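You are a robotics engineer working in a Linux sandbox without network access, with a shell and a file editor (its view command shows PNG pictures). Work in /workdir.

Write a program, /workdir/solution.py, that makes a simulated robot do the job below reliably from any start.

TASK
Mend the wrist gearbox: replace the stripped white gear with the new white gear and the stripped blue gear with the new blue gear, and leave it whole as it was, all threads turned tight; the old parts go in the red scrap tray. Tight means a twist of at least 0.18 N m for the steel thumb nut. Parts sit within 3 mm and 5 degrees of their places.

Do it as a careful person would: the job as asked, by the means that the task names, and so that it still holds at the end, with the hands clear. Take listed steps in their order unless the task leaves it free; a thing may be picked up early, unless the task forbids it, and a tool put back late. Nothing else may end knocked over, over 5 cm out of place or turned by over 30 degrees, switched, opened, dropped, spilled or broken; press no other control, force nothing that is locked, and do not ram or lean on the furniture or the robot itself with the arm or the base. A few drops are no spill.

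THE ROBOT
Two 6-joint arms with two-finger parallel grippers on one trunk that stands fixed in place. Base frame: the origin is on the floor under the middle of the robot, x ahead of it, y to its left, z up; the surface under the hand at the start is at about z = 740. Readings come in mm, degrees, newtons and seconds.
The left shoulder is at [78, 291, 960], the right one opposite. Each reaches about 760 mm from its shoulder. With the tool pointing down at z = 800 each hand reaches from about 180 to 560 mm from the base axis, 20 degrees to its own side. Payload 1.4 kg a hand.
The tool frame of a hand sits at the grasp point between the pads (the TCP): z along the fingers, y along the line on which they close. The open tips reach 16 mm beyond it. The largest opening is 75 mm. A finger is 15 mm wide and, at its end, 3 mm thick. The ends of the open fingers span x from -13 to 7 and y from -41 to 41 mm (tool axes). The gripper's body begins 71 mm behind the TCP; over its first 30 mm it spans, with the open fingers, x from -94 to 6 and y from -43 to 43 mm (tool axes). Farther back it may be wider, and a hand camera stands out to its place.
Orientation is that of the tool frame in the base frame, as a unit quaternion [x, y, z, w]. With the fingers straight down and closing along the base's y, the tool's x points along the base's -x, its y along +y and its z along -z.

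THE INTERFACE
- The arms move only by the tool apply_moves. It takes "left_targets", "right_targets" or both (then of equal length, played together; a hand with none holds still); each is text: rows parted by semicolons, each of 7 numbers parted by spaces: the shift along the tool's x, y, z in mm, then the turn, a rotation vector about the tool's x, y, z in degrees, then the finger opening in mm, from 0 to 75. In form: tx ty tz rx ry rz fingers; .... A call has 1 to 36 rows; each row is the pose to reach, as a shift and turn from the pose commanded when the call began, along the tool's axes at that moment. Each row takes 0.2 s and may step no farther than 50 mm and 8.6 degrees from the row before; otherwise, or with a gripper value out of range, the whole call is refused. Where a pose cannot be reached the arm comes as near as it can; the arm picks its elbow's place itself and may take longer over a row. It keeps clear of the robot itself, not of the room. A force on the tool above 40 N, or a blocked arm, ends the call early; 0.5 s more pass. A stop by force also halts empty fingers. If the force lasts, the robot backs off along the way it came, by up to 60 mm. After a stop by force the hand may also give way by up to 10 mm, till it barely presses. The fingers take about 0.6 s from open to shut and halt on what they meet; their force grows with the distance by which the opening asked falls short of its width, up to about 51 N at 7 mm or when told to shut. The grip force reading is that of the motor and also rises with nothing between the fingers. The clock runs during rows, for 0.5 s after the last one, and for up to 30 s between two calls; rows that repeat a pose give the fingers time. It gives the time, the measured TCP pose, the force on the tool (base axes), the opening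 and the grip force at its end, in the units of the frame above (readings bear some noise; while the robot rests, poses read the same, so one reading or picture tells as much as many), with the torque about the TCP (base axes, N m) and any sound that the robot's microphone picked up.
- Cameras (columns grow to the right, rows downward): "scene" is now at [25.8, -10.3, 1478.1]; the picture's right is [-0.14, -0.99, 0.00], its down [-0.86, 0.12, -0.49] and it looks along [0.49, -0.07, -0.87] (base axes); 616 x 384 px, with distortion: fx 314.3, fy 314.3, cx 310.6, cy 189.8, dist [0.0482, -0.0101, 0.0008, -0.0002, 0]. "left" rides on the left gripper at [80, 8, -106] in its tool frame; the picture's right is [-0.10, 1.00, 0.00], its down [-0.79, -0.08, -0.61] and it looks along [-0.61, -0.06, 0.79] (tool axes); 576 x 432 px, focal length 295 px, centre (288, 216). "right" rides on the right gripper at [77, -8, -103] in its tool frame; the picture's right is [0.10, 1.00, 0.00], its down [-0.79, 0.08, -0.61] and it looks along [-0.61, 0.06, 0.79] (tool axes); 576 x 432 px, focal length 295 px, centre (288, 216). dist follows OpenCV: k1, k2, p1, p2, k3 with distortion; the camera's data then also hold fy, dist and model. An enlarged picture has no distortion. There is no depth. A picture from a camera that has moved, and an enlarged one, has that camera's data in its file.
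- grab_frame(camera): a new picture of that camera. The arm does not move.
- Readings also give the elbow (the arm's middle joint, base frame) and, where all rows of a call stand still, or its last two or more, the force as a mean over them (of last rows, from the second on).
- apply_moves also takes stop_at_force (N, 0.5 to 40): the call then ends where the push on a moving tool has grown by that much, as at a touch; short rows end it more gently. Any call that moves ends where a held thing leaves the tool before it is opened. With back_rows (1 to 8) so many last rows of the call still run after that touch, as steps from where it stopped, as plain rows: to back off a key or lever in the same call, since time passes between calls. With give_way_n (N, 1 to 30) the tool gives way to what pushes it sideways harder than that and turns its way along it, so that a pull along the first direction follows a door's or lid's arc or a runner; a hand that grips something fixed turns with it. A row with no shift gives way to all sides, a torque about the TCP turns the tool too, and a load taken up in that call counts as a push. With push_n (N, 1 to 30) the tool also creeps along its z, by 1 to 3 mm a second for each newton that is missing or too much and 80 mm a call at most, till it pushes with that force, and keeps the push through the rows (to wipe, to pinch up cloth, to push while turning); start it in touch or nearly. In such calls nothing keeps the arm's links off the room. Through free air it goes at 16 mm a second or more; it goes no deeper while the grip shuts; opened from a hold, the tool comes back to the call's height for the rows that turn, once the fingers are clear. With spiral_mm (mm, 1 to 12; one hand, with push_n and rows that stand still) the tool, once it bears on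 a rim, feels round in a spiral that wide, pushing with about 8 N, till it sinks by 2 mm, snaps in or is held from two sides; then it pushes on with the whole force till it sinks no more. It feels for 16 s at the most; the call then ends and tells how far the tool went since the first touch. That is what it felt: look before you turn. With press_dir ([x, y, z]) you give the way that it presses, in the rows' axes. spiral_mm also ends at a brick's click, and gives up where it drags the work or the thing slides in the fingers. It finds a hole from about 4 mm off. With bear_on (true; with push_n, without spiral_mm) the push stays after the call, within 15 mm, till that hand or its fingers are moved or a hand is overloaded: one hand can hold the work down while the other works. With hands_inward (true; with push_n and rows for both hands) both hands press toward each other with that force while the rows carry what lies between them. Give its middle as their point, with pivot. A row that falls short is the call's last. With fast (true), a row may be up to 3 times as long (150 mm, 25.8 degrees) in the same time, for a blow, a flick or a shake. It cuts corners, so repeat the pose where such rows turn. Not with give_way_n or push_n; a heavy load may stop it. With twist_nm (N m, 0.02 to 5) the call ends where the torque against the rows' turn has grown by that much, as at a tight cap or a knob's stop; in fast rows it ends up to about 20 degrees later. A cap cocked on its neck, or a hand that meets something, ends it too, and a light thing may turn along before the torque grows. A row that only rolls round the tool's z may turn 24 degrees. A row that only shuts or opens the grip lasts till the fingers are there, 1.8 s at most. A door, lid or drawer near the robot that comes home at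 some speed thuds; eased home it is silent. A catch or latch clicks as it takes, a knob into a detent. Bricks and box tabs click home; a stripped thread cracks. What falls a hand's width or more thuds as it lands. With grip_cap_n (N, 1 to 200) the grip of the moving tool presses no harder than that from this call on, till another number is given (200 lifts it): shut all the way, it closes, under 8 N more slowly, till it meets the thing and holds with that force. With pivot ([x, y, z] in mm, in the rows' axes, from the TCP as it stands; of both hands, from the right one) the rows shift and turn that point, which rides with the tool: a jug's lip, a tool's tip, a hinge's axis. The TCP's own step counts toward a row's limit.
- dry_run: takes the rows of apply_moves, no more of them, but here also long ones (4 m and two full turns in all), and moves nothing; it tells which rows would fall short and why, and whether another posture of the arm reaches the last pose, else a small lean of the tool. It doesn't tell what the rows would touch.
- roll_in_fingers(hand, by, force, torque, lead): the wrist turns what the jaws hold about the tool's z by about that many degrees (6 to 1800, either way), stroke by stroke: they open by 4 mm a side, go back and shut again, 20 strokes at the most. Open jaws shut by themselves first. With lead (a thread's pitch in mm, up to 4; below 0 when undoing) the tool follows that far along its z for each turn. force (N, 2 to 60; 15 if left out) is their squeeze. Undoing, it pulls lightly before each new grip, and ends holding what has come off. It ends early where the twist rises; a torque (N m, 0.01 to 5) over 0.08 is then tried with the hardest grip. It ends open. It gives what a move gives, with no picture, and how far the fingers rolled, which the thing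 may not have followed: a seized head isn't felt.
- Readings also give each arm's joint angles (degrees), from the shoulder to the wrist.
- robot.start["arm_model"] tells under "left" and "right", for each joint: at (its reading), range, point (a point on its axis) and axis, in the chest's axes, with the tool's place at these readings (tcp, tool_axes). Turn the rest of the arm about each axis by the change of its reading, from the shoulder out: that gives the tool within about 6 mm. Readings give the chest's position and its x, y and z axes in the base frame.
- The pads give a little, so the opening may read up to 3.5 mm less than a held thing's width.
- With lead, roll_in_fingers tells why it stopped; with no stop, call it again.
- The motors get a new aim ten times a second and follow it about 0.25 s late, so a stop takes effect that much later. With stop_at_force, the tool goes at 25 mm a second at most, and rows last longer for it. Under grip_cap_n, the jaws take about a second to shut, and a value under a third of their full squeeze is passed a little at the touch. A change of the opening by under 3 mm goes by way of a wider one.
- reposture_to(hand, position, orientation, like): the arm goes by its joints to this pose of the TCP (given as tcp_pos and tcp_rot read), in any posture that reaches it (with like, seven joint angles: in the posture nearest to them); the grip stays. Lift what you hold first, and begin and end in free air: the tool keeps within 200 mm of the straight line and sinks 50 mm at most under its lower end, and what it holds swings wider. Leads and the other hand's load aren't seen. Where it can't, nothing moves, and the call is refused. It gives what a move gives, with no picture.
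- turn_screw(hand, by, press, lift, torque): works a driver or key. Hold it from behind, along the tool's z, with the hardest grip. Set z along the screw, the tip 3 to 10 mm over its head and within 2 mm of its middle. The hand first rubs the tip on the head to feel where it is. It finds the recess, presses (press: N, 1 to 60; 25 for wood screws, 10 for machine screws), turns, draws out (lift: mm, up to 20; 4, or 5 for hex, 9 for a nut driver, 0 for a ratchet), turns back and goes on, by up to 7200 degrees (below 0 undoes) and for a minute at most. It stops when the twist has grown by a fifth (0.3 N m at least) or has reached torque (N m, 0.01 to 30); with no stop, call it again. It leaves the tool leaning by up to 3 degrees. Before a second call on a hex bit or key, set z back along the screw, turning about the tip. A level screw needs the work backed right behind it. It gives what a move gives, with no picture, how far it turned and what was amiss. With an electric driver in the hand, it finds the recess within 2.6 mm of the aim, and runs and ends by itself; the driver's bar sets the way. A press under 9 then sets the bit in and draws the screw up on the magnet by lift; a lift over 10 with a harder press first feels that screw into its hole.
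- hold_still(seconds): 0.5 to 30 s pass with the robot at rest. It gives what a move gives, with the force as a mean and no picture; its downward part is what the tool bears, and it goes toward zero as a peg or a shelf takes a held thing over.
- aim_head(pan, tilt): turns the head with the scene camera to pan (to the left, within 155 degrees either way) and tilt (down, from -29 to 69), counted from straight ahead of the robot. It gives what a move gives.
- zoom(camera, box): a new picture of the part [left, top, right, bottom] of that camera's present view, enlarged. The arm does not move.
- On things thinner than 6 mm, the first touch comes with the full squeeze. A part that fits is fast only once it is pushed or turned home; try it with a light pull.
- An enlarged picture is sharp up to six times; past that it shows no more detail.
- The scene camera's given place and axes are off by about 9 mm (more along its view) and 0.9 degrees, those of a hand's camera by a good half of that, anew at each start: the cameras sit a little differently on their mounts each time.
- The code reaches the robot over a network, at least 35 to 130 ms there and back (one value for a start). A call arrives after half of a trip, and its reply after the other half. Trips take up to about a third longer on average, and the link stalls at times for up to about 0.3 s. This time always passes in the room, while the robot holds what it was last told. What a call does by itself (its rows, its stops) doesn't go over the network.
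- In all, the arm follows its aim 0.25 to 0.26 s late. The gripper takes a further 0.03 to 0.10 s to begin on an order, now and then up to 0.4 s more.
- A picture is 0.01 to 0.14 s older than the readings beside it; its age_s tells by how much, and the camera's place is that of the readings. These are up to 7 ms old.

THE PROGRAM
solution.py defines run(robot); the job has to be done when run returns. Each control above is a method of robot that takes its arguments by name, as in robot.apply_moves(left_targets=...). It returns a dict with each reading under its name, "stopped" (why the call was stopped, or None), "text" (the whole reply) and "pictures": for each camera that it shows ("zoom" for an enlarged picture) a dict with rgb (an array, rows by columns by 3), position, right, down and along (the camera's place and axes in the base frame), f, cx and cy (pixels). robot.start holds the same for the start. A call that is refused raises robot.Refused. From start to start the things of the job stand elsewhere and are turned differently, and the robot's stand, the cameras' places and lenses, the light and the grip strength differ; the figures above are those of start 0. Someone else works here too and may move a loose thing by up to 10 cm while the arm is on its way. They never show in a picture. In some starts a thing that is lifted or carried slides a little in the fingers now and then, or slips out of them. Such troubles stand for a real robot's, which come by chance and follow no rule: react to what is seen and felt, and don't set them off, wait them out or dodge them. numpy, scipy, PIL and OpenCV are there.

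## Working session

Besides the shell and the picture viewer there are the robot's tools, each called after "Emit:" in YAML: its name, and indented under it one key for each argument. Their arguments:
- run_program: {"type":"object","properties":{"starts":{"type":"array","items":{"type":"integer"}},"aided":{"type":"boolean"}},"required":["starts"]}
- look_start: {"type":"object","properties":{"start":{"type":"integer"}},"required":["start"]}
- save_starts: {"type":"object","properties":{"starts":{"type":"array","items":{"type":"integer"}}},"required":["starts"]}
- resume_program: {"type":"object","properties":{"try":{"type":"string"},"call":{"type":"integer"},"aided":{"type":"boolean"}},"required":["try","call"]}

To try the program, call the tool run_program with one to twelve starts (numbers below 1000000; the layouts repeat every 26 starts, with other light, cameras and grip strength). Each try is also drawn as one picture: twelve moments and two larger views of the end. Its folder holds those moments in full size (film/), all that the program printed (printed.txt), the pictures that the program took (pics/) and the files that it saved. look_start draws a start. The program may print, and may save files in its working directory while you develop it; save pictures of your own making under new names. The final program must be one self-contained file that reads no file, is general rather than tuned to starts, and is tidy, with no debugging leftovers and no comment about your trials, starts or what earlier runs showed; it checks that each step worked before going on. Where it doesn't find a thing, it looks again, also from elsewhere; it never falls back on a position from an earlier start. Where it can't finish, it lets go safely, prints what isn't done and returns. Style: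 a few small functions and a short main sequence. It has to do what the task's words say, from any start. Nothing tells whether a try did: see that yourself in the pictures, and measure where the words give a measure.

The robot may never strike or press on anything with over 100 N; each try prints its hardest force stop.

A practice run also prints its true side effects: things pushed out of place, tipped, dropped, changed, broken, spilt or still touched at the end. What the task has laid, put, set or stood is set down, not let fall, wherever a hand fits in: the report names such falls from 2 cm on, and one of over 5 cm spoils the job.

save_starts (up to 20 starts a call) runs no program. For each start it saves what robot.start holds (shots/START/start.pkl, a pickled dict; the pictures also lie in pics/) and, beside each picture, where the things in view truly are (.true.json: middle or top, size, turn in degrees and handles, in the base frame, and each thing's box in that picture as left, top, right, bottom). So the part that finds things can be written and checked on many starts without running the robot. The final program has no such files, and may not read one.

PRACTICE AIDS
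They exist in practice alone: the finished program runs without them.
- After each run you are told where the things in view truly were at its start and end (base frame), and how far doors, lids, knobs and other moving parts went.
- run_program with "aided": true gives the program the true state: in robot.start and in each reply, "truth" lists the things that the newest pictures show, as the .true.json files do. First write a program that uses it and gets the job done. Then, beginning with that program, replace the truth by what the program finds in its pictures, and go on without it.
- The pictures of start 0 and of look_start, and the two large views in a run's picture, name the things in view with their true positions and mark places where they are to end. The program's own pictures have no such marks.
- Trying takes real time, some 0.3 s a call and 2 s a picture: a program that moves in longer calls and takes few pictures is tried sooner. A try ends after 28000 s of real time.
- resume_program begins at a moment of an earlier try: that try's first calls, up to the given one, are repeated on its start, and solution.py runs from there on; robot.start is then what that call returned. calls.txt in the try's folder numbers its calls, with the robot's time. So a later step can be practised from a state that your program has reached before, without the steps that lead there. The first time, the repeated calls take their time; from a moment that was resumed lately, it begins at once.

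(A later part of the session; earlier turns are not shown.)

```bash
cd /workdir; sed -n 520,1040p dev/mend.py
```

```text
        """Each cell's distance from what is neither bare table nor one of things; below 0 inside it."""
        image, known = self.map(0)
        bare = (self.slope(image) < 0.45) & known | self.covered(things, 16)
        _, labels, stats, _ = cv2.connectedComponentsWithStats(cv2.erode(bare, np.ones((13, 13))))
        table = cv2.dilate((labels == 1 + stats[1:, cv2.CC_STAT_AREA].argmax()).astype(np.uint8), np.ones((13, 13)))
        table = cv2.morphologyEx(table, cv2.MORPH_CLOSE, np.ones((7, 7)))
        outside, inside = (cv2.distanceTransform(mask, cv2.DIST_L2, 5) for mask in (table, 1 - table))
        return (outside - inside) * self.CELL

    def news(self, earlier, things, size):
        """Points in line with what has turned up since an earlier survey, but for things; the plainest first."""
        (image, known), (before, known_before) = self.map(0), earlier.map(0)
        change = cv2.GaussianBlur(np.log(image + 25) - np.log(before + 25), (0, 0), 1)
        change = norm(change - np.median(change[known > 0], axis=0), axis=2) - 0.3 * self.slope(before)
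        fresh = (change > 0.1) & known & known_before & ~self.covered(things, 4)
        edges = cv2.GaussianBlur(fresh * (self.slope(image) - 0.2).clip(0, 0.6), (0, 0), 0.6 * size / self.CELL)
        return [np.r_[self.GRID[cell], TABLE] for cell in islice(self.peaks(edges - 0.01, 2 * size), 8)]


# ------------------------------------------------------------------ arms

# One finger, shut, in the tool frame: corners of its pad, then of its back.
FINGER = np.array([[5.7, 0, 16], [-5.2, 0.05, 16.1], [-19.6, 0.15, -0.1], [-45, 2, -29], [-70, 0, -62],
                   [5.9, 3.05, 15], [6, 7.67, -11], [6.2, 16.6, -32.7], [6, 34, -62]])
# The gripper's body, and the camera on its stalk.
BODY = np.array([[x, y, z] for x in (-94, -44, 6) for y in (-45, 0, 45) for z in (-71, -130)]
                + [[x, 0, -106] for x in (25, 45, 65)]
                + [[88 + x, y, -112 + z] for x, z in ((-14, 0), (0, 14), (14, 0)) for y in (-18, 18)], float)


def fingers(opening, rows):
    """Points or outline rows of a shut finger, as those of both fingers at an opening."""
    rows = rows + np.eye(rows.shape[1])[1] * opening / 2
    return rows, rows * np.resize([1, -1, 1], rows.shape[1])


def headroom(tool, opening):
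    """How far the tool can sink before it meets the plane z = 0."""
    return min(apply(tool, BODY)[:, 2].min() - 4, apply(tool, np.vstack(fingers(opening, FINGER)))[:, 2].min())


class Chain:
    """An arm's kinematics."""
    JOINTS = [0, 1, 3, 4, 5, 6]

    def __init__(self, model, chest):
        self.rest, self.limits = np.array(model['at'])[self.JOINTS], np.array(model['range'])[self.JOINTS]
        self.points = np.array(model['point'])[self.JOINTS] + chest
        self.axes = unit(np.array(model['axis'])[self.JOINTS])
        self.tool = frame(np.add(model['tcp'], chest), model['tool_axes'])

    def forward(self, angles):
        """The tool's pose, and how it moves per degree of each joint."""
        T, axes, points = np.eye(4), [], []
        turns = Rotation.from_rotvec(self.axes * (angles - self.rest)[:, None], degrees=True).as_matrix()
        for axis, point, turn in zip(self.axes, self.points, turns):
            axes.append(T[:3, :3] @ axis)
            points.append(apply(T, point))
            T[:3] = T[:3] @ np.block([[turn, (point - turn @ point)[:, None]], [np.eye(4)[3]]])
        T = T @ self.tool
        return T, np.c_[np.radians(np.cross(axes, T[:3, 3] - points)), axes].T

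    def solve(self, target, angles, margin=0):
        """Joint angles for a pose, kept margin from their limits, and whether they reach it."""
        scale = np.array([1, 1, 1, 3.5, 3.5, 3.5])
        for _ in range(30):
            T, J = self.forward(angles)
            error, J = gap(target, T) * scale, J * scale[:, None]
            if norm(error) < 0.3:
                return angles, True
            angles = angles + np.linalg.solve(J.T @ J + (0.002 + 0.0005 * error @ error) * np.eye(6), J.T @ error)
            angles = angles.clip(self.limits[:, 0] + margin, self.limits[:, 1] - margin)
        return angles, False


class Hand:
    """One arm. Poses given to it and by it are true ones, not those that its motors read."""
    # The spread of what the readings miss: joint offsets, the frame's offset, the
    # camera's turn on its mount, sag under load, and the joints' play.
    ERRORS = np.array([0.7, 1, 1, 2, 2, 2.5, 15, 15, 8, 0.3, 0.3, 1, 0.4, 0.4, 0.4,
                       0.5, 0.5, 0.5, 0.13, 0.05, 0.05, 0.1, 0.12, 0.15])

    def __init__(self, robot, name, side):
        self.robot, self.name, self.side, self.reply = robot, name, side, robot.start
        self.chain = Chain(robot.start['arm_model'][name], robot.start['chest position'])
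        self.camera = Camera(robot, name, self)
        self.mount = frame((79.5, 7.6 * side, -105.3), [[-0.0965 * side, 0.9953, 0],
                           [-0.787, -0.0765 * side, -0.612], [-0.609, -0.059 * side, 0.791]])
        self.errors, self.doubt = np.zeros(len(self.ERRORS)), np.diag(self.ERRORS ** 2)
        self.command, self.in_step, self.opening = self.read_pose(), False, 75
        self.last_look, self.parked, self.still = self.angles(), False, True
        self.part, self.grasp = None, None      # what it holds, and its pose in that part's frame

    def get(self, reading):
        return np.array(self.reply[f'{self.name}_{reading}'])

    def angles(self):
        return self.get('joint angles')[Chain.JOINTS]

    def read_pose(self):
        return pose(self.get('tcp_pos'), Rotation.from_quat(self.get('tcp_rot')).as_rotvec(degrees=True))

    def effect(self, angles):
        """How far each of the errors moves the tool."""
        T, J = self.chain.forward(angles)
        rigid = np.eye(6)
        rigid[:3, 3:] = np.radians(np.cross(np.eye(3), T[:3, 3] - (450, 0, TABLE + 60))).T
        return np.hstack([J, rigid, np.zeros((6, 3)), J[:, 1:4] * -J[2, 1:4] / 5.2, J])

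    def pose(self, errors=None):
        offset = self.effect(self.angles()) @ (self.errors if errors is None else errors)
        return nudge(self.read_pose(), offset[:3], offset[3:])

    def camera_pose(self, errors=None):
        errors = self.errors if errors is None else errors
        return self.pose(errors) @ self.mount @ pose(turn=errors[12:15])

    def finger_hulls(self):
        pieces = FINGER[[0, 1, 2, 5, 6]] + [0, 0, 1], FINGER[[2, 3, 4, 6, 7, 8]]
        pieces = [np.vstack([piece + [0, y, 0] for y in (-0.7, 1)]) for piece in pieces]
        hulls = [hull for piece in pieces for hull in fingers(self.get('opening'), piece)]
        return [apply(self.pose(), hull) for hull in hulls + [BODY[BODY[:, 0] < 10]]]

    def solve(self, target):
        """The command that brings the tool to a pose, and the joint angles near it."""
        command, angles = target, self.chain.rest
        for _ in range(2):
            angles, _ = self.chain.solve(command, angles)
            offset = -self.effect(angles) @ self.errors
            command = nudge(target, offset[:3], offset[3:])
        return command, angles

    def strain(self, target):
        """How much too straight the elbow is at a pose to feel well; infinite if it is out of reach."""
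        angles, reached = self.chain.solve(*self.solve(target), margin=5)
        return max(0, 55 - angles[2]) if reached and angles[2] > 22 else np.inf

    def reaches(self, target):
        return self.strain(target) < np.inf

    def easiest(self, options):
        """Of pairs of a cost and a pose, the best that the arm can work at and rise from."""
        best = np.inf, None
        for cost, tool in sorted(options, key=first):
            if cost < best[0] and self.reaches(nudge(tool, (TRAVEL - tool[2, 3]) * UP)):
                best = min(best, (cost + self.strain(tool), tool), key=first)
        return best

    def update(self, reply):
        """Take in new readings, and follow the held part."""
        self.reply, part = reply, self.part
        if part and self.get('opening') < part.width - 5:
            self.part = None
            part.lose()
            raise Mishap(f'the {part.name} slipped out of the fingers')
        if part:
            part.pose = self.pose() @ inv(self.grasp)

    def settle(self):
        """Come to rest for a picture, which is a little older than the readings."""
        for _ in range(4):
            if not self.still:
                before = self.read_pose()
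                self.update(self.robot.hold_still(seconds=0.5))
                self.still = norm(gap(self.read_pose(), before)) < 2

    def play(self, commands, openings, **options):
        """Run through commands. Returns whether one of the stops asked for has ended it."""
        rows = [' '.join(f'{value:.2f}' for value in (*twist(inv(self.command) @ command), opening))
                for command, opening in zip(commands, openings)]
        self.reply = self.robot.apply_moves(**{f'{self.name}_targets': ';'.join(rows)}, **options)
        self.command, self.opening, self.parked, self.still = commands[-1], openings[-1], False, False
        stopped = self.reply['stopped']
        if stopped or 'out of reach' in self.reply['text']:
            self.command, self.in_step = self.read_pose(), False
        self.update(self.reply)
        if stopped and not options:
            raise Mishap(f'the {self.name} arm was stopped: {stopped}')
        return bool(stopped)

    def glide(self, command, opening=None, step=30, rest=0, **options):
        way = gap(command, self.command)
        n = int(np.ceil(max(1, norm(way[:3]) / step, norm(way[3:]) / 8)))
        n = min(n, 36 - rest)
        commands = [nudge(self.command, *np.split(way * min(1, k / n), 2)) for k in range(1, n + rest + 1)]
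        return self.play(commands, [self.opening if opening is None else opening] * len(commands), **options)

    def move(self, target, **options):
        return self.glide(self.solve(target)[0], **options)

    def feel(self, target, beyond=0):
        """Go down to a pose, or a little beyond, till the tool touches; how high over it that is.

        The joints' friction can pass for a light touch, so an early one is tried again harder.
        """
        for force in (8, 12, 17):
            stopped = self.move(nudge(target, -beyond * UP), step=4, stop_at_force=force)
            height = gap(self.pose(), target)[2]
            if not stopped or height < 2:
                break
        return height

    def rise(self, height, **options):
        return self.glide(nudge(self.command, height * UP), **options)

    def grip(self, opening):
        self.glide(self.command, opening)

    def turn(self, point, angle, **options):
        """Turn about the upright through a point."""
        pivot = apply(self.command @ inv(self.pose()), point)
        whole = [pose(pivot, a * UP) @ pose(-pivot) @ self.command
                 for a in np.linspace(0, angle, 2 + int(abs(angle) / 7))[1:]]
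        return self.play(whole + whole[-1:], [self.opening] * (len(whole) + 1), **options)

    def resync(self):
        """After a stop it is not known exactly what is commanded; command the present pose afresh."""
        if not self.in_step:
            self.command, self.in_step, self.still = self.read_pose(), True, False
            self.update(self.robot.reposture_to(
                hand=self.name, position=self.get('tcp_pos').tolist(), orientation=self.get('tcp_rot').tolist(),
                like=self.get('joint angles').tolist()))

    def travel(self, target, opening=None):
        """Go up (and inward, at the end of the arm's reach), across, and down to a target."""
        for inward in (0, 25, 25):
            ends = apply(self.pose(), 16 * UP)
            if ends[2] < TRAVEL - 10:
                way = (TRAVEL - ends[2]) * UP + inward * unit((self.chain.points[0] - ends) * [1, 1, 0])
                self.glide(nudge(self.command, way))
            self.resync()
        drop = max(0, TRAVEL - apply(target, 16 * UP)[2])
        over = nudge(target, drop * UP)
        if abs(self.solve(over)[1] - self.angles())[-1] > 130:      # the wrist may have to go the long way round
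            halfway = nudge(self.pose(), *np.split(gap(over, self.pose()) / 2, 2))
            self.move(min(halfway, nudge(halfway, 0 * UP, 180 * UP), key=lambda T: abs(self.solve(T)[1][-1])), step=40)
        if drop > 10:
            self.move(over, opening=opening, step=40)
            self.resync()
        self.move(target, opening=opening, rest=1)

    def park(self):
        """Stand aside, out of the other arm's way and out of the head's view."""
        if not self.parked:
            self.travel(aim((240, 470 * self.side, TRAVEL + 45), 15 * self.side, 22))
            self.parked = True

    def find_mount(self):
        """Find where the camera sits, from the outline of the fingers."""
        outline = np.vstack([line(FINGER[a], FINGER[b], 1.5) for a, b in ((0, 1), (1, 2), (2, 3), (5, 6), (6, 7))]
                            + [line(FINGER[0] + [0, 0.2, 0], FINGER[0] + [0, 1, 0], 0.2)])
        view = self.camera.zoom(self.pose()[:3, 3], 50)
        view.clear[3:-3, 3:-3] = 1
        tool, score, _ = fit([view], np.vstack(fingers(self.get('opening'), outline)), self.pose(),
                             [9, 9, 9, 0.4, 0.4, 0.4])
        if score < 0.6:
            raise Mishap(f'the {self.name} camera does not make out its fingers')
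        self.mount = inv(tool) @ self.pose() @ self.mount

    def correct(self, views, outline, place):
        """Update the errors (a Kalman step) from views of an outline that is known to be at place."""
        keep = np.r_[np.ones(18), np.exp(-np.abs(self.angles() - self.last_look) / 0.3 - 0.3)]
        self.errors, self.last_look = self.errors * keep, self.angles()
        self.doubt = self.doubt * np.outer(keep, keep) + np.diag(self.ERRORS ** 2 * (1 - keep ** 2))
        H = np.transpose([twist(inv(place) @ views[0].camera @ inv(self.camera_pose(self.errors + 0.1 * e)) @ place)
                          for e in np.eye(len(self.errors))]) / 0.1
        expected = H @ self.doubt @ H.T + np.diag([0.2, 0.2, 0.2, 0.06, 0.06, 0.06]) ** 2
        seen, score, noise = fit(views, outline, place, 2 * expected)
        if score < 0.5:
            self.doubt = self.doubt + np.diag(0.3 * self.ERRORS) ** 2
            raise Mishap(f'the {self.name} camera does not make out the gearbox')
        gain = self.doubt @ H.T @ inv(expected + 4 * noise)
        self.errors = self.errors + gain @ twist(inv(place) @ seen)
        self.doubt = self.doubt - gain @ H @ self.doubt


# ------------------------------------------------------------------ the bench

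class Bench:
    """What is known of the things, and how to see and reach them."""

    def __init__(self, robot):
        self.robot, self.head = robot, Camera(robot, 'scene')
        self.hands = [Hand(robot, 'left', 1), Hand(robot, 'right', -1)]
        self.box, self.tray, self.bar = casing(), scrap_tray(), bearing_bar()
        self.nuts = [thumb_nut('left thumb nut', 88), thumb_nut('right thumb nut', -88)]
        self.brass = gear('brass gear', (-0.1, -0.4, -1.2), (-31.5, 59), 12, 8, 9.5)
        self.old_blue = gear('stripped blue gear', (-0.9, -0.6, -0.2), (0, 50), 6.6, 17, 18.5)
        self.old_white = gear('stripped white gear', (-0.2, -0.2, -0.2), (31.5, 41), 6.6, 17, 23)
        self.new_blue = gear('new blue gear', (-0.9, -0.45, 0.1), (0, 50), 6.6, 17, 18.5)
        self.new_white = gear('new white gear', (0.23, 0.27, 0.33), (31.5, 41), 6.6, 17, 23)
        self.new_blue.where = self.new_white.where = 'table'
        self.parts = [*self.nuts, self.bar, self.brass, self.old_blue, self.old_white, self.new_white, self.new_blue]
        self.survey = self.room = None

    def known(self, but=None):
        return [thing for thing in (self.box, self.tray, *self.parts) if thing.pose is not None and thing is not but]

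    def outline(self, thing, place, eye):
        """What an eye sees of a thing at place, in the thing's frame. The gearbox includes its parts."""
        shapes = [(thing, place)]
        if thing is self.box:
            shapes += [(part, place @ (part.seat if part.pose is None else inv(thing.pose) @ part.pose))
                       for part in self.parts if part.where == 'gearbox']
        rows = [moved(T, shape.outline(apply(inv(T), eye))) for shape, T in shapes]
        rows = np.vstack([edges if shape is thing or not shape.round else
                          edges[norm(edges[:, :2] - T[:2, 3], axis=1) < 20] for (shape, T), edges in zip(shapes, rows)])
        for shape, T in {**{other: other.pose for other in self.known()}, **dict(shapes)}.items():
            rows = rows[~shape.hides(rows[:, :3], eye, T)]
        return moved(inv(place), rows)

    def see(self, camera, thing, guess, doubt):
        """A thing's pose from a close look near a guess, and how well it fits there."""
        view = camera.zoom(apply(guess, thing.height / 2 * UP), 1.3 * thing.size + 2.5 * doubt[0] + 15)
        outline = self.outline(thing, guess, view.eye)
        if view.trace(moved(guess, outline))[0].sum() < 25:
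            return guess, 0
        return fit([view], outline, guess, doubt)[:2]

    def overlook(self, pan=0):
        """Survey the bench with the head, with the arms out of the way."""
        for hand in self.hands:
            hand.park()
        self.robot.aim_head(pan=pan, tilt=55)
        self.head.wide()
        return Survey([self.head.zoom(np.array([490, y, TABLE]), 400) for y in (-290, 270)])

    def vantages(self):
        """Cameras with a survey of the bench: the head's, then those of the hands."""
        for pan in (0, 15):
            yield self.head, self.overlook(pan)
        for hand in self.hands:
            for point, yaw in (((420, 330), -60), ((330, 150), 10)):
                hand.travel(aim((point[0], point[1] * hand.side, TRAVEL + 40), yaw * hand.side, 10))
                yield hand.camera, Survey([hand.camera.wide()])
            hand.park()

    def shift(self, thing, place):
        """Record a thing's pose, with that of the parts in it."""
        for part in self.parts:
            if thing is {'gearbox': self.box, 'tray': self.tray}.get(part.where):
                part.pose = place @ (part.seat if thing.pose is None else inv(thing.pose) @ part.pose)
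        thing.pose = place

    def spot(self, camera, survey, thing):
        """Look closely at the likely spots in a survey; whether the thing is at one of them."""
        eye = camera.pose()[:3, 3]
        for guess in survey.spots(thing):
            if any(norm(other.pose[:3, 3] - guess[:3, 3]) < 20 for other in self.known(but=thing)):
                continue
            guess = guess if guess[0, 0] > 0 else guess @ spin(180)
            place, score = self.see(camera, thing, guess, [3, 3, 8, 1, 1, 3.6 if thing.round else 1.5])
            if score > 0.48:
                origin = eye + (place[:3, 3] - eye) * (TABLE - eye[2]) / (place[2, 3] - eye[2])
                self.shift(thing, pose(origin, heading(place[:3, 0]) * UP))
                return True
        return False

    def find(self, *missing):
        """Search the bench for things that stand on it."""
        for looks, (camera, survey) in enumerate(self.vantages()):
            missing = [thing for thing in missing if not self.spot(camera, survey, thing)]
            if not missing:
                self.survey = self.overlook() if looks else survey
                held = [hand.part for hand in self.hands]
                self.room = self.survey.room([thing for thing in self.known() if thing not in held])
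                return
        raise Stuck('cannot find the ' + ' or the '.join(thing.name for thing in missing))

    def landings(self, part, T, eye):
        """Where a part seen at T can lie on that line of sight: on the first thing in the way, on the table."""
        points, ray = part.hull(T)[::3], unit(T[:3, 3] - eye)
        far = (TABLE - points[:, 2].min()) / ray[2]
        met = (d for d in np.arange(far - 150, far - 15, 4)
               if any(other.distance(points + d * ray).min() < 1 for other in self.known(but=part)))
        return [nudge(T, d * ray) for d in (*islice(met, 1), far)]

    def fit_lying(self, view, part, T):
        """From a rough pose of a fallen part: how much of the view it explains, its score and its pose."""
        for turn in (7, 3):
            ray, doubt = unit(apply(inv(T), view.eye)), np.diag(np.square(part.doubt(2.0, turn)))
            doubt[:3, :3] += 12 ** 2 * np.outer(ray, ray)
            outline = self.outline(part, T, view.eye)
            if view.trace(moved(T, outline))[0].sum() < 0.25 * len(part.hull(T)):
                return -np.inf, 0, T
            T, score, _ = fit([view], outline, T, doubt)
            if score < 0.3:
                break
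        if tipped(T) > 20:      # what was there before the part fell is not the part
            score -= max(0, refine(self.survey.views, outline, T, T, np.eye(6) * 0.1, 1.5)[1] - 0.25)
        landing = min(self.landings(part, T, view.eye), key=lambda place: norm(gap(place, T)))
        score, T = (score, landing) if norm(gap(landing, T)) < 20 else (score - 0.15, T)
        return (score - 0.4) * len(outline), score, T

    def look_round(self, camera, part, point, reach):
        """The best fit of a part within reach pixels of a point, be it seen from above, its side or below."""
        view = camera.zoom(point, 140)
        unexplained, aspects = deepcopy(view), {}
        unexplained.mask([other.hull(other.pose) for other in self.known(but=part) if other.round])
        for turn in part.attitudes():
            T = pose(point) @ turn
            eye = apply(inv(T), view.eye)
            rows = part.outline(eye)
            aspect = np.digitize(unit(eye)[2], (-0.35, 0.35)), *(T[:3, 2] @ view.camera[:3, :2] > 0)
            aspects.setdefault(aspect, []).append((rows[~part.hides(rows[:, :3], eye, np.eye(4))], T))
        rough = [T for trials in aspects.values()
                 for T in best_matches(unexplained, trials, point, reach, 0.08)[:1 if part.round else 4]]
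        return max((self.fit_lying(view, part, place) for T in rough for place in self.landings(part, T, view.eye)),
                   key=first, default=(-np.inf, 0, None))

    def look_places(self, part, survey):
        """Cameras, points and reaches to look for a lost part: where it was lost, and where something is new."""
        news = survey.news(self.survey, [other for other in self.parts if other.pose is not None], part.size)
        places = [(point + 20 * unit(self.head.pose()[:3, 3] - point), 45 + part.size / 2) for point in news]
        places.append((np.r_[part.lost_at[:2], TABLE + 15], 90))
        for point, reach in places:
            yield self.head, point, reach
        behind = [(apply(self.box.pose, (60, y, 10)), 90) for y in (-70, 0, 70)]
        for side, (point, reach) in product((1, -1), places + behind):
            hand = max(self.hands, key=lambda hand: side * hand.side * point[1])
            yaw = heading(point - hand.chain.points[0])
            tools = [aim(apply(pose((*point[:2], TRAVEL), yaw * UP), (-2.5 * tilt - 20, 0, 0)), yaw, tilt)
                     for tilt in (5, 15, 25, 35)]
            for tool in islice(filter(hand.reaches, tools), 1):
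                self.use(hand)
                hand.travel(tool, opening=75)
                yield hand.camera, point, reach

    def hunt(self, part):
        """Find a part that has fallen or been moved, however it lies."""
        survey, seat = self.overlook(), self.goal(part, 'gearbox')
        seen, score = self.see(self.head, part, seat, part.doubt(2, 1.5))
        ray = unit(gap(seat, self.head.pose())[:3])
        if score > 0.42 and lean(seen) < 4 and norm(np.cross(gap(seen, seat)[:3], ray)) < 2.5:
            part.pose, part.where = seat, 'gearbox'
            return
        for camera, point, reach in self.look_places(part, survey):
            found = self.look_round(camera, part, point, reach)
            if found[1] > 0.4:
                centre = part.hull(found[2]).mean(0)
                found = max(found, self.look_round(camera, part, centre, 15), key=first)
            if found[1] > 0.53:
                return self.note(part, found[2])
        raise Stuck(f'cannot find the {part.name}')

    def note(self, part, seen):
        """Record where a part is seen: standing on the table, in the tray, or loose."""
        part.pose, part.where = seen, 'loose'
        if self.tray.pose is not None and (abs(apply(inv(self.tray.pose), seen[:3, 3])) < (45, 65, 40)).all():
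            part.where = 'tray'
        elif tipped(seen) < 6 and seen[2, 3] < TABLE + 6:
            part.pose, part.where = pose((*seen[:2, 3], TABLE), heading(seen[:3, 0]) * UP), 'table'

    def orient(self, hand, point):
        """Correct a hand's idea of its pose by a look at the gearbox near a point."""
        views = [hand.camera.wide(), hand.camera.zoom((point + apply(self.box.pose, 60 * UP)) / 2, 85)]
        hand.correct(views, self.outline(self.box, self.box.pose, views[0].eye), self.box.pose)

    def use(self, hand):
        for other in self.hands:
            if other is not hand:
                other.park()

    def awkwardness(self, hand, part, place, tool):
        """The cost of working with the tool so on a part at place; infinite where it has no room."""
        ribs = np.vstack([line(FINGER[a], FINGER[b], 8)[:, :3] for a, b in ((1, 2), (2, 3), (3, 4), (5, 6), (6, 7), (7, 8))])
        points = apply(tool, np.vstack([BODY, *fingers(part.opening, np.vstack([FINGER, ribs]))]))
        others = self.known(but=part)
        clutter = self.survey.read(self.room, points) + 0.3 * (points[:, 2] - TABLE)
        room = np.min([other.distance(points) for other in others] + [clutter], axis=0)
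        room[:len(BODY)] = np.minimum(room[:len(BODY)] - 5, points[:len(BODY), 2] - TABLE)
        if room.min() < 1:
            return np.inf
        eye, top = apply(tool, hand.mount[:3, 3]) + 45 * UP, apply(place, part.top[::4, :3])
        hidden = np.any([other.hides(top, eye, other.pose) for other in others], axis=0).mean()
        facing = wrap(heading(-tool[:3, 0]) - 0.7 * heading(place[:3, 3] - hand.chain.points[0]))
        tight = (20 - room[:len(BODY)].min()).clip(0) + 2 * (10 - room.min()).clip(0)
        return 0.15 * abs(facing) + tight + 40 * hidden

    def stance(self, hand, part, place, grasp):
        """The best pose of the tool for a grasp on a part at place, after its cost."""
        radial, options = heading(place[:3, 3] - hand.chain.points[0]), []
        ahead = radial - heading(-(place @ grasp)[:3, 0])
        for angle in ahead + np.arange(-90, 91, 15) if part.round else (0,):
            tool = place @ spin(angle) @ grasp
            options.append((self.awkwardness(hand, part, place, tool), tool))
        return hand.easiest(options)

    def pick_plans(self, part, goal):
        """Costs, hands and poses to take a part by its neck, if possible such that it also reaches the goal."""
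        plans, part.width = [], part.neck[1]
        for hand, yaw in product(self.hands, (0,) if part.round else (-90, 90)):
            for tilt in (22, 28, 34, 40, 46, 52, 57, 61, 63):
                grasp = part.grasp(yaw, tilt)
                cost = tilt + 6 * hand.parked
                if all(cost < plan[0] for plan in plans):
                    pick, tool = self.stance(hand, part, part.pose, grasp)
                    if tool is not None and goal is not None:
                        cost += min(self.stance(hand, part, goal, grasp)[0] + 4 * max(0, tilt - 30), 80)
                    plans.append((cost + pick, hand, tool))
        return plans

    def righting_plans(self, part):
        """Costs, hands and poses to take a fallen part by its rim, such that the wrist can turn it most upright."""
        holds, part.width = [], part.rim[1]
        for yaw, tilt in product(range(0, 360, 15), range(-180, 180, 6)):
            tool = part.pose @ aim(part.rim[0] * UP, yaw, tilt) @ pose(3 * UP)
            tool = nudge(tool, max(0, TABLE + 1.5 - headroom(tool, part.opening)) * UP)
            sunk = apply(inv(tool), apply(part.pose, part.rim[0] * UP))[2]
            if tool[2, 2] < -0.5 and abs(tool[2, 1]) < 0.45 and sunk < 17:
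                holds.append((abs(tilt - np.clip(tilt, -45, 48)) + 40 * abs(tool[2, 1]) + 0.2 * lean(tool), tool))
        for hand in self.hands:
            cost, tool = hand.easiest([(cost + 0.5 * self.awkwardness(hand, part, part.pose, tool), tool)
                                       for cost, tool in holds])
            yield cost, hand, tool

    def plan_pick(self, part, goal):
        """The hand and the pose to take a part with."""
        tool = None
        if tipped(part.pose) < 35:
            _, hand, tool = min(self.pick_plans(part, goal), key=first)
```

```bash
cd /workdir; sed -n 1040,1523p dev/mend.py
```

```text
            _, hand, tool = min(self.pick_plans(part, goal), key=first)
        if tool is None and part.round and part.where != 'gearbox':
            _, hand, tool = min(self.righting_plans(part), key=first)
            part.where = 'loose'
        if tool is None:
            raise Stuck(f'no hand can take the {part.name}')
        return hand, tool

    def way_out(self, part):
        """The sideways shift after which a part can be lifted past its neighbours."""
        column = np.vstack([apply(part.pose, part.top[::3, :3]) + height * UP for height in (8, 30, 60)])
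        shifts = [apply(spin(angle), (length, 0, 0)) for length in (0, 8, 16, 24) for angle in range(0, 360, 30)]
        return max(shifts, key=lambda shift: min(7, *(other.distance(column + shift).min() for other in
                                                      self.known(but=part))) - 0.05 * norm(shift))

    def free_places(self, part):
        """Places on the bare table for a part, the handiest first."""
        box = self.box.pose
        handy = apply(box, (-110, 0, 0)) * [1, 0.5, 1]
        points = np.array([(x, y, TABLE) for x in range(310, 450, 15) for y in range(-360, 361, 20)])
        for point in points[np.argsort(norm(points - handy, axis=1))]:
            place = nudge(box, point - box[:3, 3])
            rim = apply(place, part.top[::3, :3] * [1, 1, 0])
            if min(self.survey.read(self.room, rim).min(), *(t.distance(rim).min() for t in self.known(but=part))) > 30:
                yield place

    def goal(self, part, where):
        """The pose that a part is to have in the gearbox or in the tray; None for the table."""
        if where == 'gearbox':
            return self.box.pose @ part.seat @ pose(THREAD * (part in self.nuts) * UP)
        if where == 'tray':
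            inside = [other for other in self.parts if other.where == 'tray' and other is not part]
            slots = [self.tray.pose @ pose((0, y, 4)) for y in ((-30, 30, -44, 44) if inside else (-30, 30))]
            return max(slots, key=lambda slot: min([min(56, norm(gap(slot, other.pose)[:2])) for other in inside],
                                                   default=-abs(slot[1, 3])))
        return None


# ------------------------------------------------------------------ handling

def prepare(bench):
    """Find the things, and let each hand learn its errors in front of the gearbox."""
    bench.find(bench.box, bench.tray, bench.new_white, bench.new_blue)
    middle = apply(bench.box.pose, 60 * UP)
    for hand in sorted(bench.hands, key=lambda hand: hand.side * middle[1]):
        bench.use(hand)
        radial, looks = heading(middle - hand.chain.points[0]), 0
        for yaw, back in ((radial / 2, 80), (radial + 35, 50), (radial - 35, 50), (radial, 110), (0, 50), (0, 90)):
            tools = [aim(apply(pose(middle, yaw * UP), (-back, 0, 85)), yaw, tilt) for tilt in (22, 30, 38, 46)]
            try:
                hand.travel(next(filter(hand.reaches, tools), tools[-1]), opening=50)
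                if not looks:
                    hand.find_mount()
                bench.orient(hand, middle)
                looks += 1
            except Mishap as mishap:
                print(mishap)
            if looks == 3:
                break
        else:
            raise Stuck(f'the {hand.name} hand cannot find its bearings')


def take(hand, part):
    """Shut the fingers on a part and check that they have it."""
    hand.grip(0)
    if abs(hand.get('opening') - part.width) > 3:
        hand.grip(part.opening)
        raise Mishap(f'the fingers missed the {part.name}')


def draw_off(bench, hand, part):
    """Lift a part off its pin."""
    top = max(bench.box.pose[2, 3] + part.entry, part.pose[2, 3] + 5)
    for _ in range(4):
        if not hand.rise(top + 8 - part.pose[2, 3], step=5, stop_at_force=20):
            return
    raise Mishap(f'the {part.name} does not come off')


def sight(bench, hand, part):
    """Correct the pose of a part that is outside the gearbox by a look from the hand over it."""
    doubt = [9, 9, 4, *part.doubt(0, 1.5)[3:]] if part.where == 'table' else part.doubt(7, 4)
    seen, score = bench.see(hand.camera, part, part.pose, doubt)
    if score < 0.45:
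        raise Mishap(f'the {part.name} is not where it was')
    if part.round:
        seen = seen @ spin(-twist(inv(part.pose) @ seen)[5])
    part.pose = pose(seen[:3, 3], heading(seen[:3, 0]) * UP) if part.where == 'table' else seen


def pick(bench, part, where):
    """Take a part from where it is, with a hand that suits where it is to go."""
    hand, tool = bench.plan_pick(part, bench.goal(part, where))
    bench.use(hand)
    grasp = inv(part.pose) @ tool
    if part.where == 'gearbox':
        hand.travel(nudge(tool, (TABLE + 135 - tool[2, 3]) * UP), opening=part.opening)
        bench.orient(hand, part.pose[:3, 3])
    else:
        hand.travel(nudge(tool, 45 * UP), opening=part.opening + 10)
    try:
        if part.where != 'gearbox':
            sight(bench, hand, part)
            hand.move(nudge(part.pose @ grasp, 30 * UP), opening=part.opening)
        if hand.feel(part.pose @ grasp) > 5:
            raise Mishap(f'the fingers do not get down to the {part.name}')
        take(hand, part)
    except Mishap:
        part.lose()
        raise
    hand.part, hand.grasp = part, inv(part.pose) @ hand.pose()
    source, part.where = part.where, 'hand' if part.where in ('table', 'gearbox') else 'loose'
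    if source == 'table':
        hand.glide(nudge(hand.command, bench.way_out(part) + 2 * UP), step=8, stop_at_force=20)
    else:
        draw_off(bench, hand, part)
    return hand


def check_grasp(bench, hand):
    """See how the part sits in the fingers, where it may have slid or swung; whether it is made out."""
    part = hand.part
    for swing, doubt in [(0, 2)] + [(swing, 5) for swing in (0, 20, -20, 40, -40, 60, -60)]:
        guess = hand.pose() @ pose(12 * UP, (0, swing, 0)) @ pose(-12 * UP) @ inv(hand.grasp)
        seen, score = bench.see(hand.camera, part, guess, part.doubt(doubt, doubt))
        if score > 0.42:
            swung = lean(inv(part.pose) @ seen) > 6
            hand.grasp, part.pose = inv(seen) @ hand.pose(), seen
            if swung:
                raise Mishap(f'the {part.name} has swung in the fingers')
            return True
    return False


def release(hand, where):
    part, hand.part = hand.part, None
    part.where = where
    hand.grip(part.opening)
    hand.rise(45, step=15, rest=1)


def set_down(bench, hand, place):
    """Stand the held part at place, by touch, and check that it stands there."""
    part = hand.part
    hand.travel(nudge(place @ hand.grasp, 45 * UP))
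    check_grasp(bench, hand)
    if hand.feel(place @ hand.grasp, beyond=15) > 18:
        raise Mishap(f'the {part.name} does not come to stand')
    release(hand, 'loose')
    seen, score = bench.see(hand.camera, part, part.pose, part.doubt(3, 1.5 if tipped(place) < 5 else 5))
    if score > 0.45:
        bench.note(part, seen)
    else:
        part.lose()


def resting_holds(hand):
    """The tool's poses over a place for the held part there: upright or, failing that, as little tipped as can be."""
    for tip in range(0, 140, 5):
        T = pose(turn=np.sign(tilt_of(hand.grasp)) * tip * hand.grasp[:3, 1])
        T = nudge(T, -hand.part.hull(T)[:, 2].min() * UP)
        if headroom(T @ hand.grasp, hand.part.width) > (2 if tip else -6):
            yield tip, T @ hand.grasp


def lay_aside(bench, hand):
    """Set the held part down on a free piece of table."""
    holds = list(islice(resting_holds(hand), 5 if hand.part.where == 'loose' else 2))
    for rank, place in enumerate(bench.free_places(hand.part)):
        for tip, hold in holds:
            allowance = 20 + rank / 2 + 20 * (hand.part.where == 'loose') - 5 * (tip - holds[0][0])
            cost, tool = bench.stance(hand, hand.part, place, hold) if allowance > 0 else (np.inf, None)
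            if cost < allowance:
                return set_down(bench, hand, tool @ inv(hand.grasp))
    raise Stuck(f'there is no room to put the {hand.part.name} down')


def check_tray(bench, hand, tool):
    """See, from a little way back, that the tray is still there."""
    back = unit(tool[:3, 0] * [1, 1, 0])
    hand.travel(nudge(tool, 50 * back + 75 * UP))
    seen, score = bench.see(hand.camera, bench.tray, bench.tray.pose, [10, 10, 4, 1.5, 1.5, 3])
    if score < 0.5:
        bench.find(bench.tray)
        raise Mishap('the tray was not where it had been')
    bench.shift(bench.tray, pose((*seen[:2, 3], TABLE), heading(seen[:3, 0]) * UP))


def line_up(hand, target):
    """Bring the held part to 3 mm over a target, correcting the arm's lag on the way down."""
    heights = (9, 6, 4, 3, 3, 3, 3)
    for height, lower_next in zip(heights, heights[1:]):
        miss = gap(nudge(target, height * UP), hand.part.pose)
        if height == heights[-1] and norm(miss[:2]) < 0.5 and norm(miss[3:]) < 0.6:
            return
        way = gap(nudge(target, lower_next * UP) @ hand.grasp, hand.pose())
        hand.glide(nudge(hand.command, way[:3], way[3:]), rest=1)


def ease_up(hand, height):
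    """Raise the held part to a height, however hard it has been pressed down."""
    for _ in range(5):
        if hand.part.pose[2, 3] < height:
            hand.rise(height + 1.5 - hand.part.pose[2, 3], step=4, stop_at_force=30)


def slide_on(hand, over, seat):
    """Feel the held part down its pin, turning it where teeth meet; whether it gets onto the pin."""
    part = hand.part
    for force in [8, 11] + [14] * 8:
        hand.rise(seat[2, 3] - 4 - part.pose[2, 3], step=3, stop_at_force=force)
        if part.pose[2, 3] < seat[2, 3] + 1.5:
            break
        if part.pose[2, 3] > over[2, 3] - 4:
            if force == 14:
                return False
        elif part.pose[2, 3] < seat[2, 3] + 10 and part.round:
            ease_up(hand, seat[2, 3] + 10)
            hand.turn(seat[:3, 3], 3.5, stop_at_force=20)
    return norm(gap(part.pose, seat)[:2]) < 5


def find_pin(hand, over, seat):
    """Slide the held part on from over its pin; where it rests on the tip, try a little to each side."""
    for offset in [0 * UP] + [apply(spin(angle), (1.3, 0, 0)) for angle in (180, 60, 300, 0, 120, 240)]:
        line_up(hand, nudge(over, offset))
        if slide_on(hand, over, seat):
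            return
        ease_up(hand, over[2, 3] + 6)
    raise Mishap(f'the {hand.part.name} does not find its pin')


def install(bench, hand, tool):
    """Put the held part onto its pin in the gearbox, and check that it has gone home."""
    part = hand.part
    seat = tool @ inv(hand.grasp)
    over = nudge(seat, (bench.box.pose[2, 3] + part.entry - seat[2, 3]) * UP)
    aside = np.zeros(3) if part.round else -50 * bench.box.pose[:3, 0]
    hand.travel(nudge(over, aside + 18 * UP) @ hand.grasp)
    if not check_grasp(bench, hand):
        return lay_aside(bench, hand)
    bench.orient(hand, seat[:3, 3])
    if part.round:
        over = over @ spin(wrap(heading(part.pose[:3, 0]) - heading(over[:3, 0])))
    hand.move(nudge(over, 9 * UP) @ hand.grasp, step=15, rest=1)
    find_pin(hand, over, seat)
    release(hand, 'gearbox')
    seen, score = bench.see(hand.camera, part, part.pose, [1.5, 1.5, 3, 0.7, 0.7, 3.6 if part.round else 0.7])
    height = seen[2, 3] - seat[2, 3]
    part.pose = bench.goal(part, 'gearbox')
    if score < 0.4 or height > 2.5:
        part.lose()
        raise Mishap(f'the {part.name} has not gone home')


def put(bench, hand, where):
    """Put the held part where it is to go or, if this hold does not suit that, down for a new one."""
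    part = hand.part
    tool = None
    if where != 'table' and part.where != 'loose':
        tool = bench.stance(hand, part, bench.goal(part, where), hand.grasp)[1]
    if tool is None or lean(tool) > 43:
        lay_aside(bench, hand)
    elif where == 'gearbox':
        install(bench, hand, tool)
    else:
        check_tray(bench, hand, tool)
        place = tool @ inv(hand.grasp)
        set_down(bench, hand, nudge(place, bench.goal(part, where)[:3, 3] - place[:3, 3]))


def bring(bench, part, where):
    """Move a part to the 'table', the 'tray' or the 'gearbox', trying again after mishaps."""
    for _ in range(14):
        try:
            if part.pose is None:
                bench.hunt(part)
            if part.where == where:
                return
            hand = next((hand for hand in bench.hands if hand.part is part), None) or pick(bench, part, where)
            put(bench, hand, where)
        except Mishap as mishap:
            print(mishap)
    raise Stuck(f'the {part.name} cannot be brought to the {where}')


# ------------------------------------------------------------------ nuts

class Wrench:
    """A hand at a nut on its stud, turning it in strokes about the stud."""
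    STEP = 12

    def __init__(self, bench, nut):
        self.bench, self.nut = bench, nut
        _, self.hand, self.tilt, self.yaws = min(self.plans(), key=first)
        if len(self.yaws) < 4:
            raise Stuck(f'no hand can turn the {nut.name}')
        self.sweep = self.STEP * (len(self.yaws) - 1)

    def plans(self):
        """For each hand and tilt: a cost, and the run of headings that it can sweep."""
        for hand in self.bench.hands:
            radial = heading(self.nut.pose[:3, 3] - hand.chain.points[0])
            for tilt in (22, 28, 34):
                usable = [yaw for yaw in radial + self.STEP * np.arange(-5, 6) if hand.reaches(self.tool(yaw, tilt))
                          and self.bench.awkwardness(hand, self.nut, self.nut.pose, self.tool(yaw, tilt)) < np.inf]
                run = max(np.split(usable, np.flatnonzero(np.diff(usable) > 1.5 * self.STEP) + 1), key=len)
                strain = max((hand.strain(self.tool(yaw, tilt)) for yaw in run), default=0)
                yield tilt + 3 * hand.parked - 4 * len(run) + strain / 2, hand, tilt, run

    def tool(self, yaw, tilt):
        return aim(apply(self.nut.pose, 6.5 * UP), yaw, tilt)

    def hover(self):
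        self.bench.use(self.hand)
        self.hand.travel(nudge(self.tool(np.median(self.yaws), self.tilt), 30 * UP), opening=self.nut.opening)
        self.bench.orient(self.hand, self.nut.pose[:3, 3])

    def approach(self, way):
        """Put the open fingers round the nut, ready for a stroke: way is 1 to undo, -1 to do up."""
        start = self.tool(self.yaws[::way][0], self.tilt)
        self.hover()
        self.hand.move(nudge(start, 15 * UP))
        if self.hand.feel(start) > 4:
            raise Mishap(f'the fingers do not get down to the {self.nut.name}')
        take(self.hand, self.nut)
        self.hand.grip(self.nut.opening)
        self.hand.resync()

    def stroke(self, way, fineness=1):
        """The commands of one stroke, with the nut followed along its thread."""
        seat, commands = self.bench.box.pose @ self.nut.seat, []
        yaws = np.linspace(*self.yaws[::way][[0, -1]], fineness * (len(self.yaws) - 1) + 1)
        for yaw in yaws:
            commands.append(self.hand.solve(self.tool(yaw, self.tilt))[0])
            height = self.nut.pose[2, 3] - seat[2, 3] + way * self.sweep / len(yaws) / 360
            self.nut.pose = nudge(seat, np.clip(height, 0, THREAD) * UP)
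        return commands

    def spin(self, way, turns):
        """Quick strokes for about so many turns; the fingers end open at the start of a stroke."""
        for _ in range(int(turns * 360 / self.sweep)):
            commands = self.stroke(way)
            ahead, back = [self.hand.command, *commands[1:], commands[-1]], [*commands[::-2], commands[0]]
            if self.hand.play(ahead + back, [0] * len(ahead) + [self.nut.opening] * len(back), fast=True):
                raise Mishap(f'the hand was stopped at the {self.nut.name}')

    def go_back(self, way):
        self.hand.grip(self.nut.opening)
        self.hand.resync()
        self.hand.move(self.tool(self.yaws[::way][0], self.tilt), step=10)

    def pull_off(self):
        """Try the nut with a light pull; if it comes, the hand keeps it."""
        take(self.hand, self.nut)
        start = self.hand.pose()
        self.hand.rise(9, step=3, stop_at_force=10)
        if gap(self.hand.pose(), start)[2] < 4 or self.hand.get('opening') < self.nut.width - 5:
            return False
        self.hand.part, self.hand.grasp, self.nut.where = self.nut, inv(self.nut.pose) @ start, 'hand'
        return True

    def tighten(self):
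        """One slow stroke that ends at a twist; whether the nut then bears the full twist."""
        take(self.hand, self.nut)
        commands = self.stroke(-1, fineness=2)[1:]
        if self.hand.play(commands, [0] * len(commands), twist_nm=0.22):
            for _ in range(5):
                self.hand.turn(self.nut.pose[:3, 3], -4)
                if self.hand.get('moment')[2] > TIGHT:
                    return True
        self.go_back(-1)
        return False

    def leave(self):
        """Let go of the nut, and see whether it is down on the bar."""
        self.hand.grip(self.nut.opening)
        self.hover()
        seat = self.bench.box.pose @ self.nut.seat
        seen, score = self.bench.see(self.hand.camera, self.nut, seat, [1, 1, 3, 0.7, 0.7, 3.6])
        if score < 0.4:
            raise Mishap(f'the {self.nut.name} is not seen on its stud')
        height = gap(seen, seat)[2]
        self.nut.pose = seat if height < 3 else nudge(seat, height * UP)
        return height < 3


def still_on(bench, nut):
    """After a mishap: find the nut, and tell whether it is still on its stud."""
    before = nut.pose
    nut.lose()
    bench.hunt(nut)
    if norm(gap(nut.pose, before)[:2]) < 9 and tipped(nut.pose) < 8:
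        nut.pose, nut.where = before, 'gearbox'
    return nut.where == 'gearbox'


def unscrew(bench, nut):
    """Undo a nut till it comes off."""
    for _ in range(3):
        try:
            wrench = Wrench(bench, nut)
            wrench.approach(1)
            wrench.spin(1, THREAD + 0.6 - gap(nut.pose, bench.box.pose @ nut.seat)[2])
            for _ in range(5):
                if wrench.pull_off():
                    return
                wrench.go_back(1)
                wrench.spin(1, 0.7)
        except Mishap as mishap:
            print(mishap)
        if not still_on(bench, nut):
            return
    raise Stuck(f'the {nut.name} does not come off')


def screw_on(bench, nut):
    """Put a nut on its stud, run it down and tighten it. One that binds on the way is started afresh."""
    for _ in range(4):
        bring(bench, nut, 'gearbox')
        try:
            wrench = Wrench(bench, nut)
            wrench.approach(-1)
            wrench.spin(-1, gap(nut.pose, bench.box.pose @ nut.seat)[2] - 0.1)
            if not any(wrench.tighten() for _ in range(10)):
                raise Mishap(f'the {nut.name} turns on without getting tight')
            if wrench.leave():
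                return
            unscrew(bench, nut)
        except Mishap as mishap:
            print(mishap)
            still_on(bench, nut)
    raise Stuck(f'the {nut.name} does not get tight')


# ------------------------------------------------------------------ the job

def steps(bench):
    """The job in the leaflet's order: what each step does, its function and its arguments."""
    yield 'find the things', prepare
    for nut in bench.nuts:
        yield f'unscrew the {nut.name}', unscrew, nut
        yield f'lay the {nut.name} aside', bring, nut, 'table'
    for part in (bench.bar, bench.brass):
        yield f'take the {part.name} off', bring, part, 'table'
    for part in (bench.old_blue, bench.old_white):
        yield f'scrap the {part.name}', bring, part, 'tray'
    for part in (bench.new_white, bench.new_blue, bench.brass, bench.bar):
        yield f'fit the {part.name}', bring, part, 'gearbox'
    for nut in bench.nuts:
        yield f'screw the {nut.name} on', screw_on, nut


def lower(bench, hand):
    """As a last resort, lower the held part where it is till it touches, and let go."""
    hand.feel(nudge(hand.pose(), (TABLE - hand.part.pose[2, 3]) * UP), beyond=10)
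    release(hand, 'loose')


def withdraw(bench):
    """Put down whatever is held and take the hands clear."""
    for hand in sorted(bench.hands, key=lambda hand: hand.parked):
        for put_down in (lay_aside, lay_aside, lower):
            try:
                if hand.part:
                    put_down(bench, hand)
                hand.park()
            except (Mishap, Stuck, bench.robot.Refused) as trouble:
                print(trouble)


def run(robot):
    bench = Bench(robot)
    to_do = list(steps(bench))
    try:
        while to_do:
            _, step, *arguments = to_do[0]
            step(bench, *arguments)
            to_do.pop(0)
        print('The gearbox is mended.')
    except (Mishap, Stuck, robot.Refused) as trouble:
        print(f'Stopped: {trouble}. Not done: ' + '; '.join(step[0] for step in to_do) + '.')
    withdraw(bench)
```

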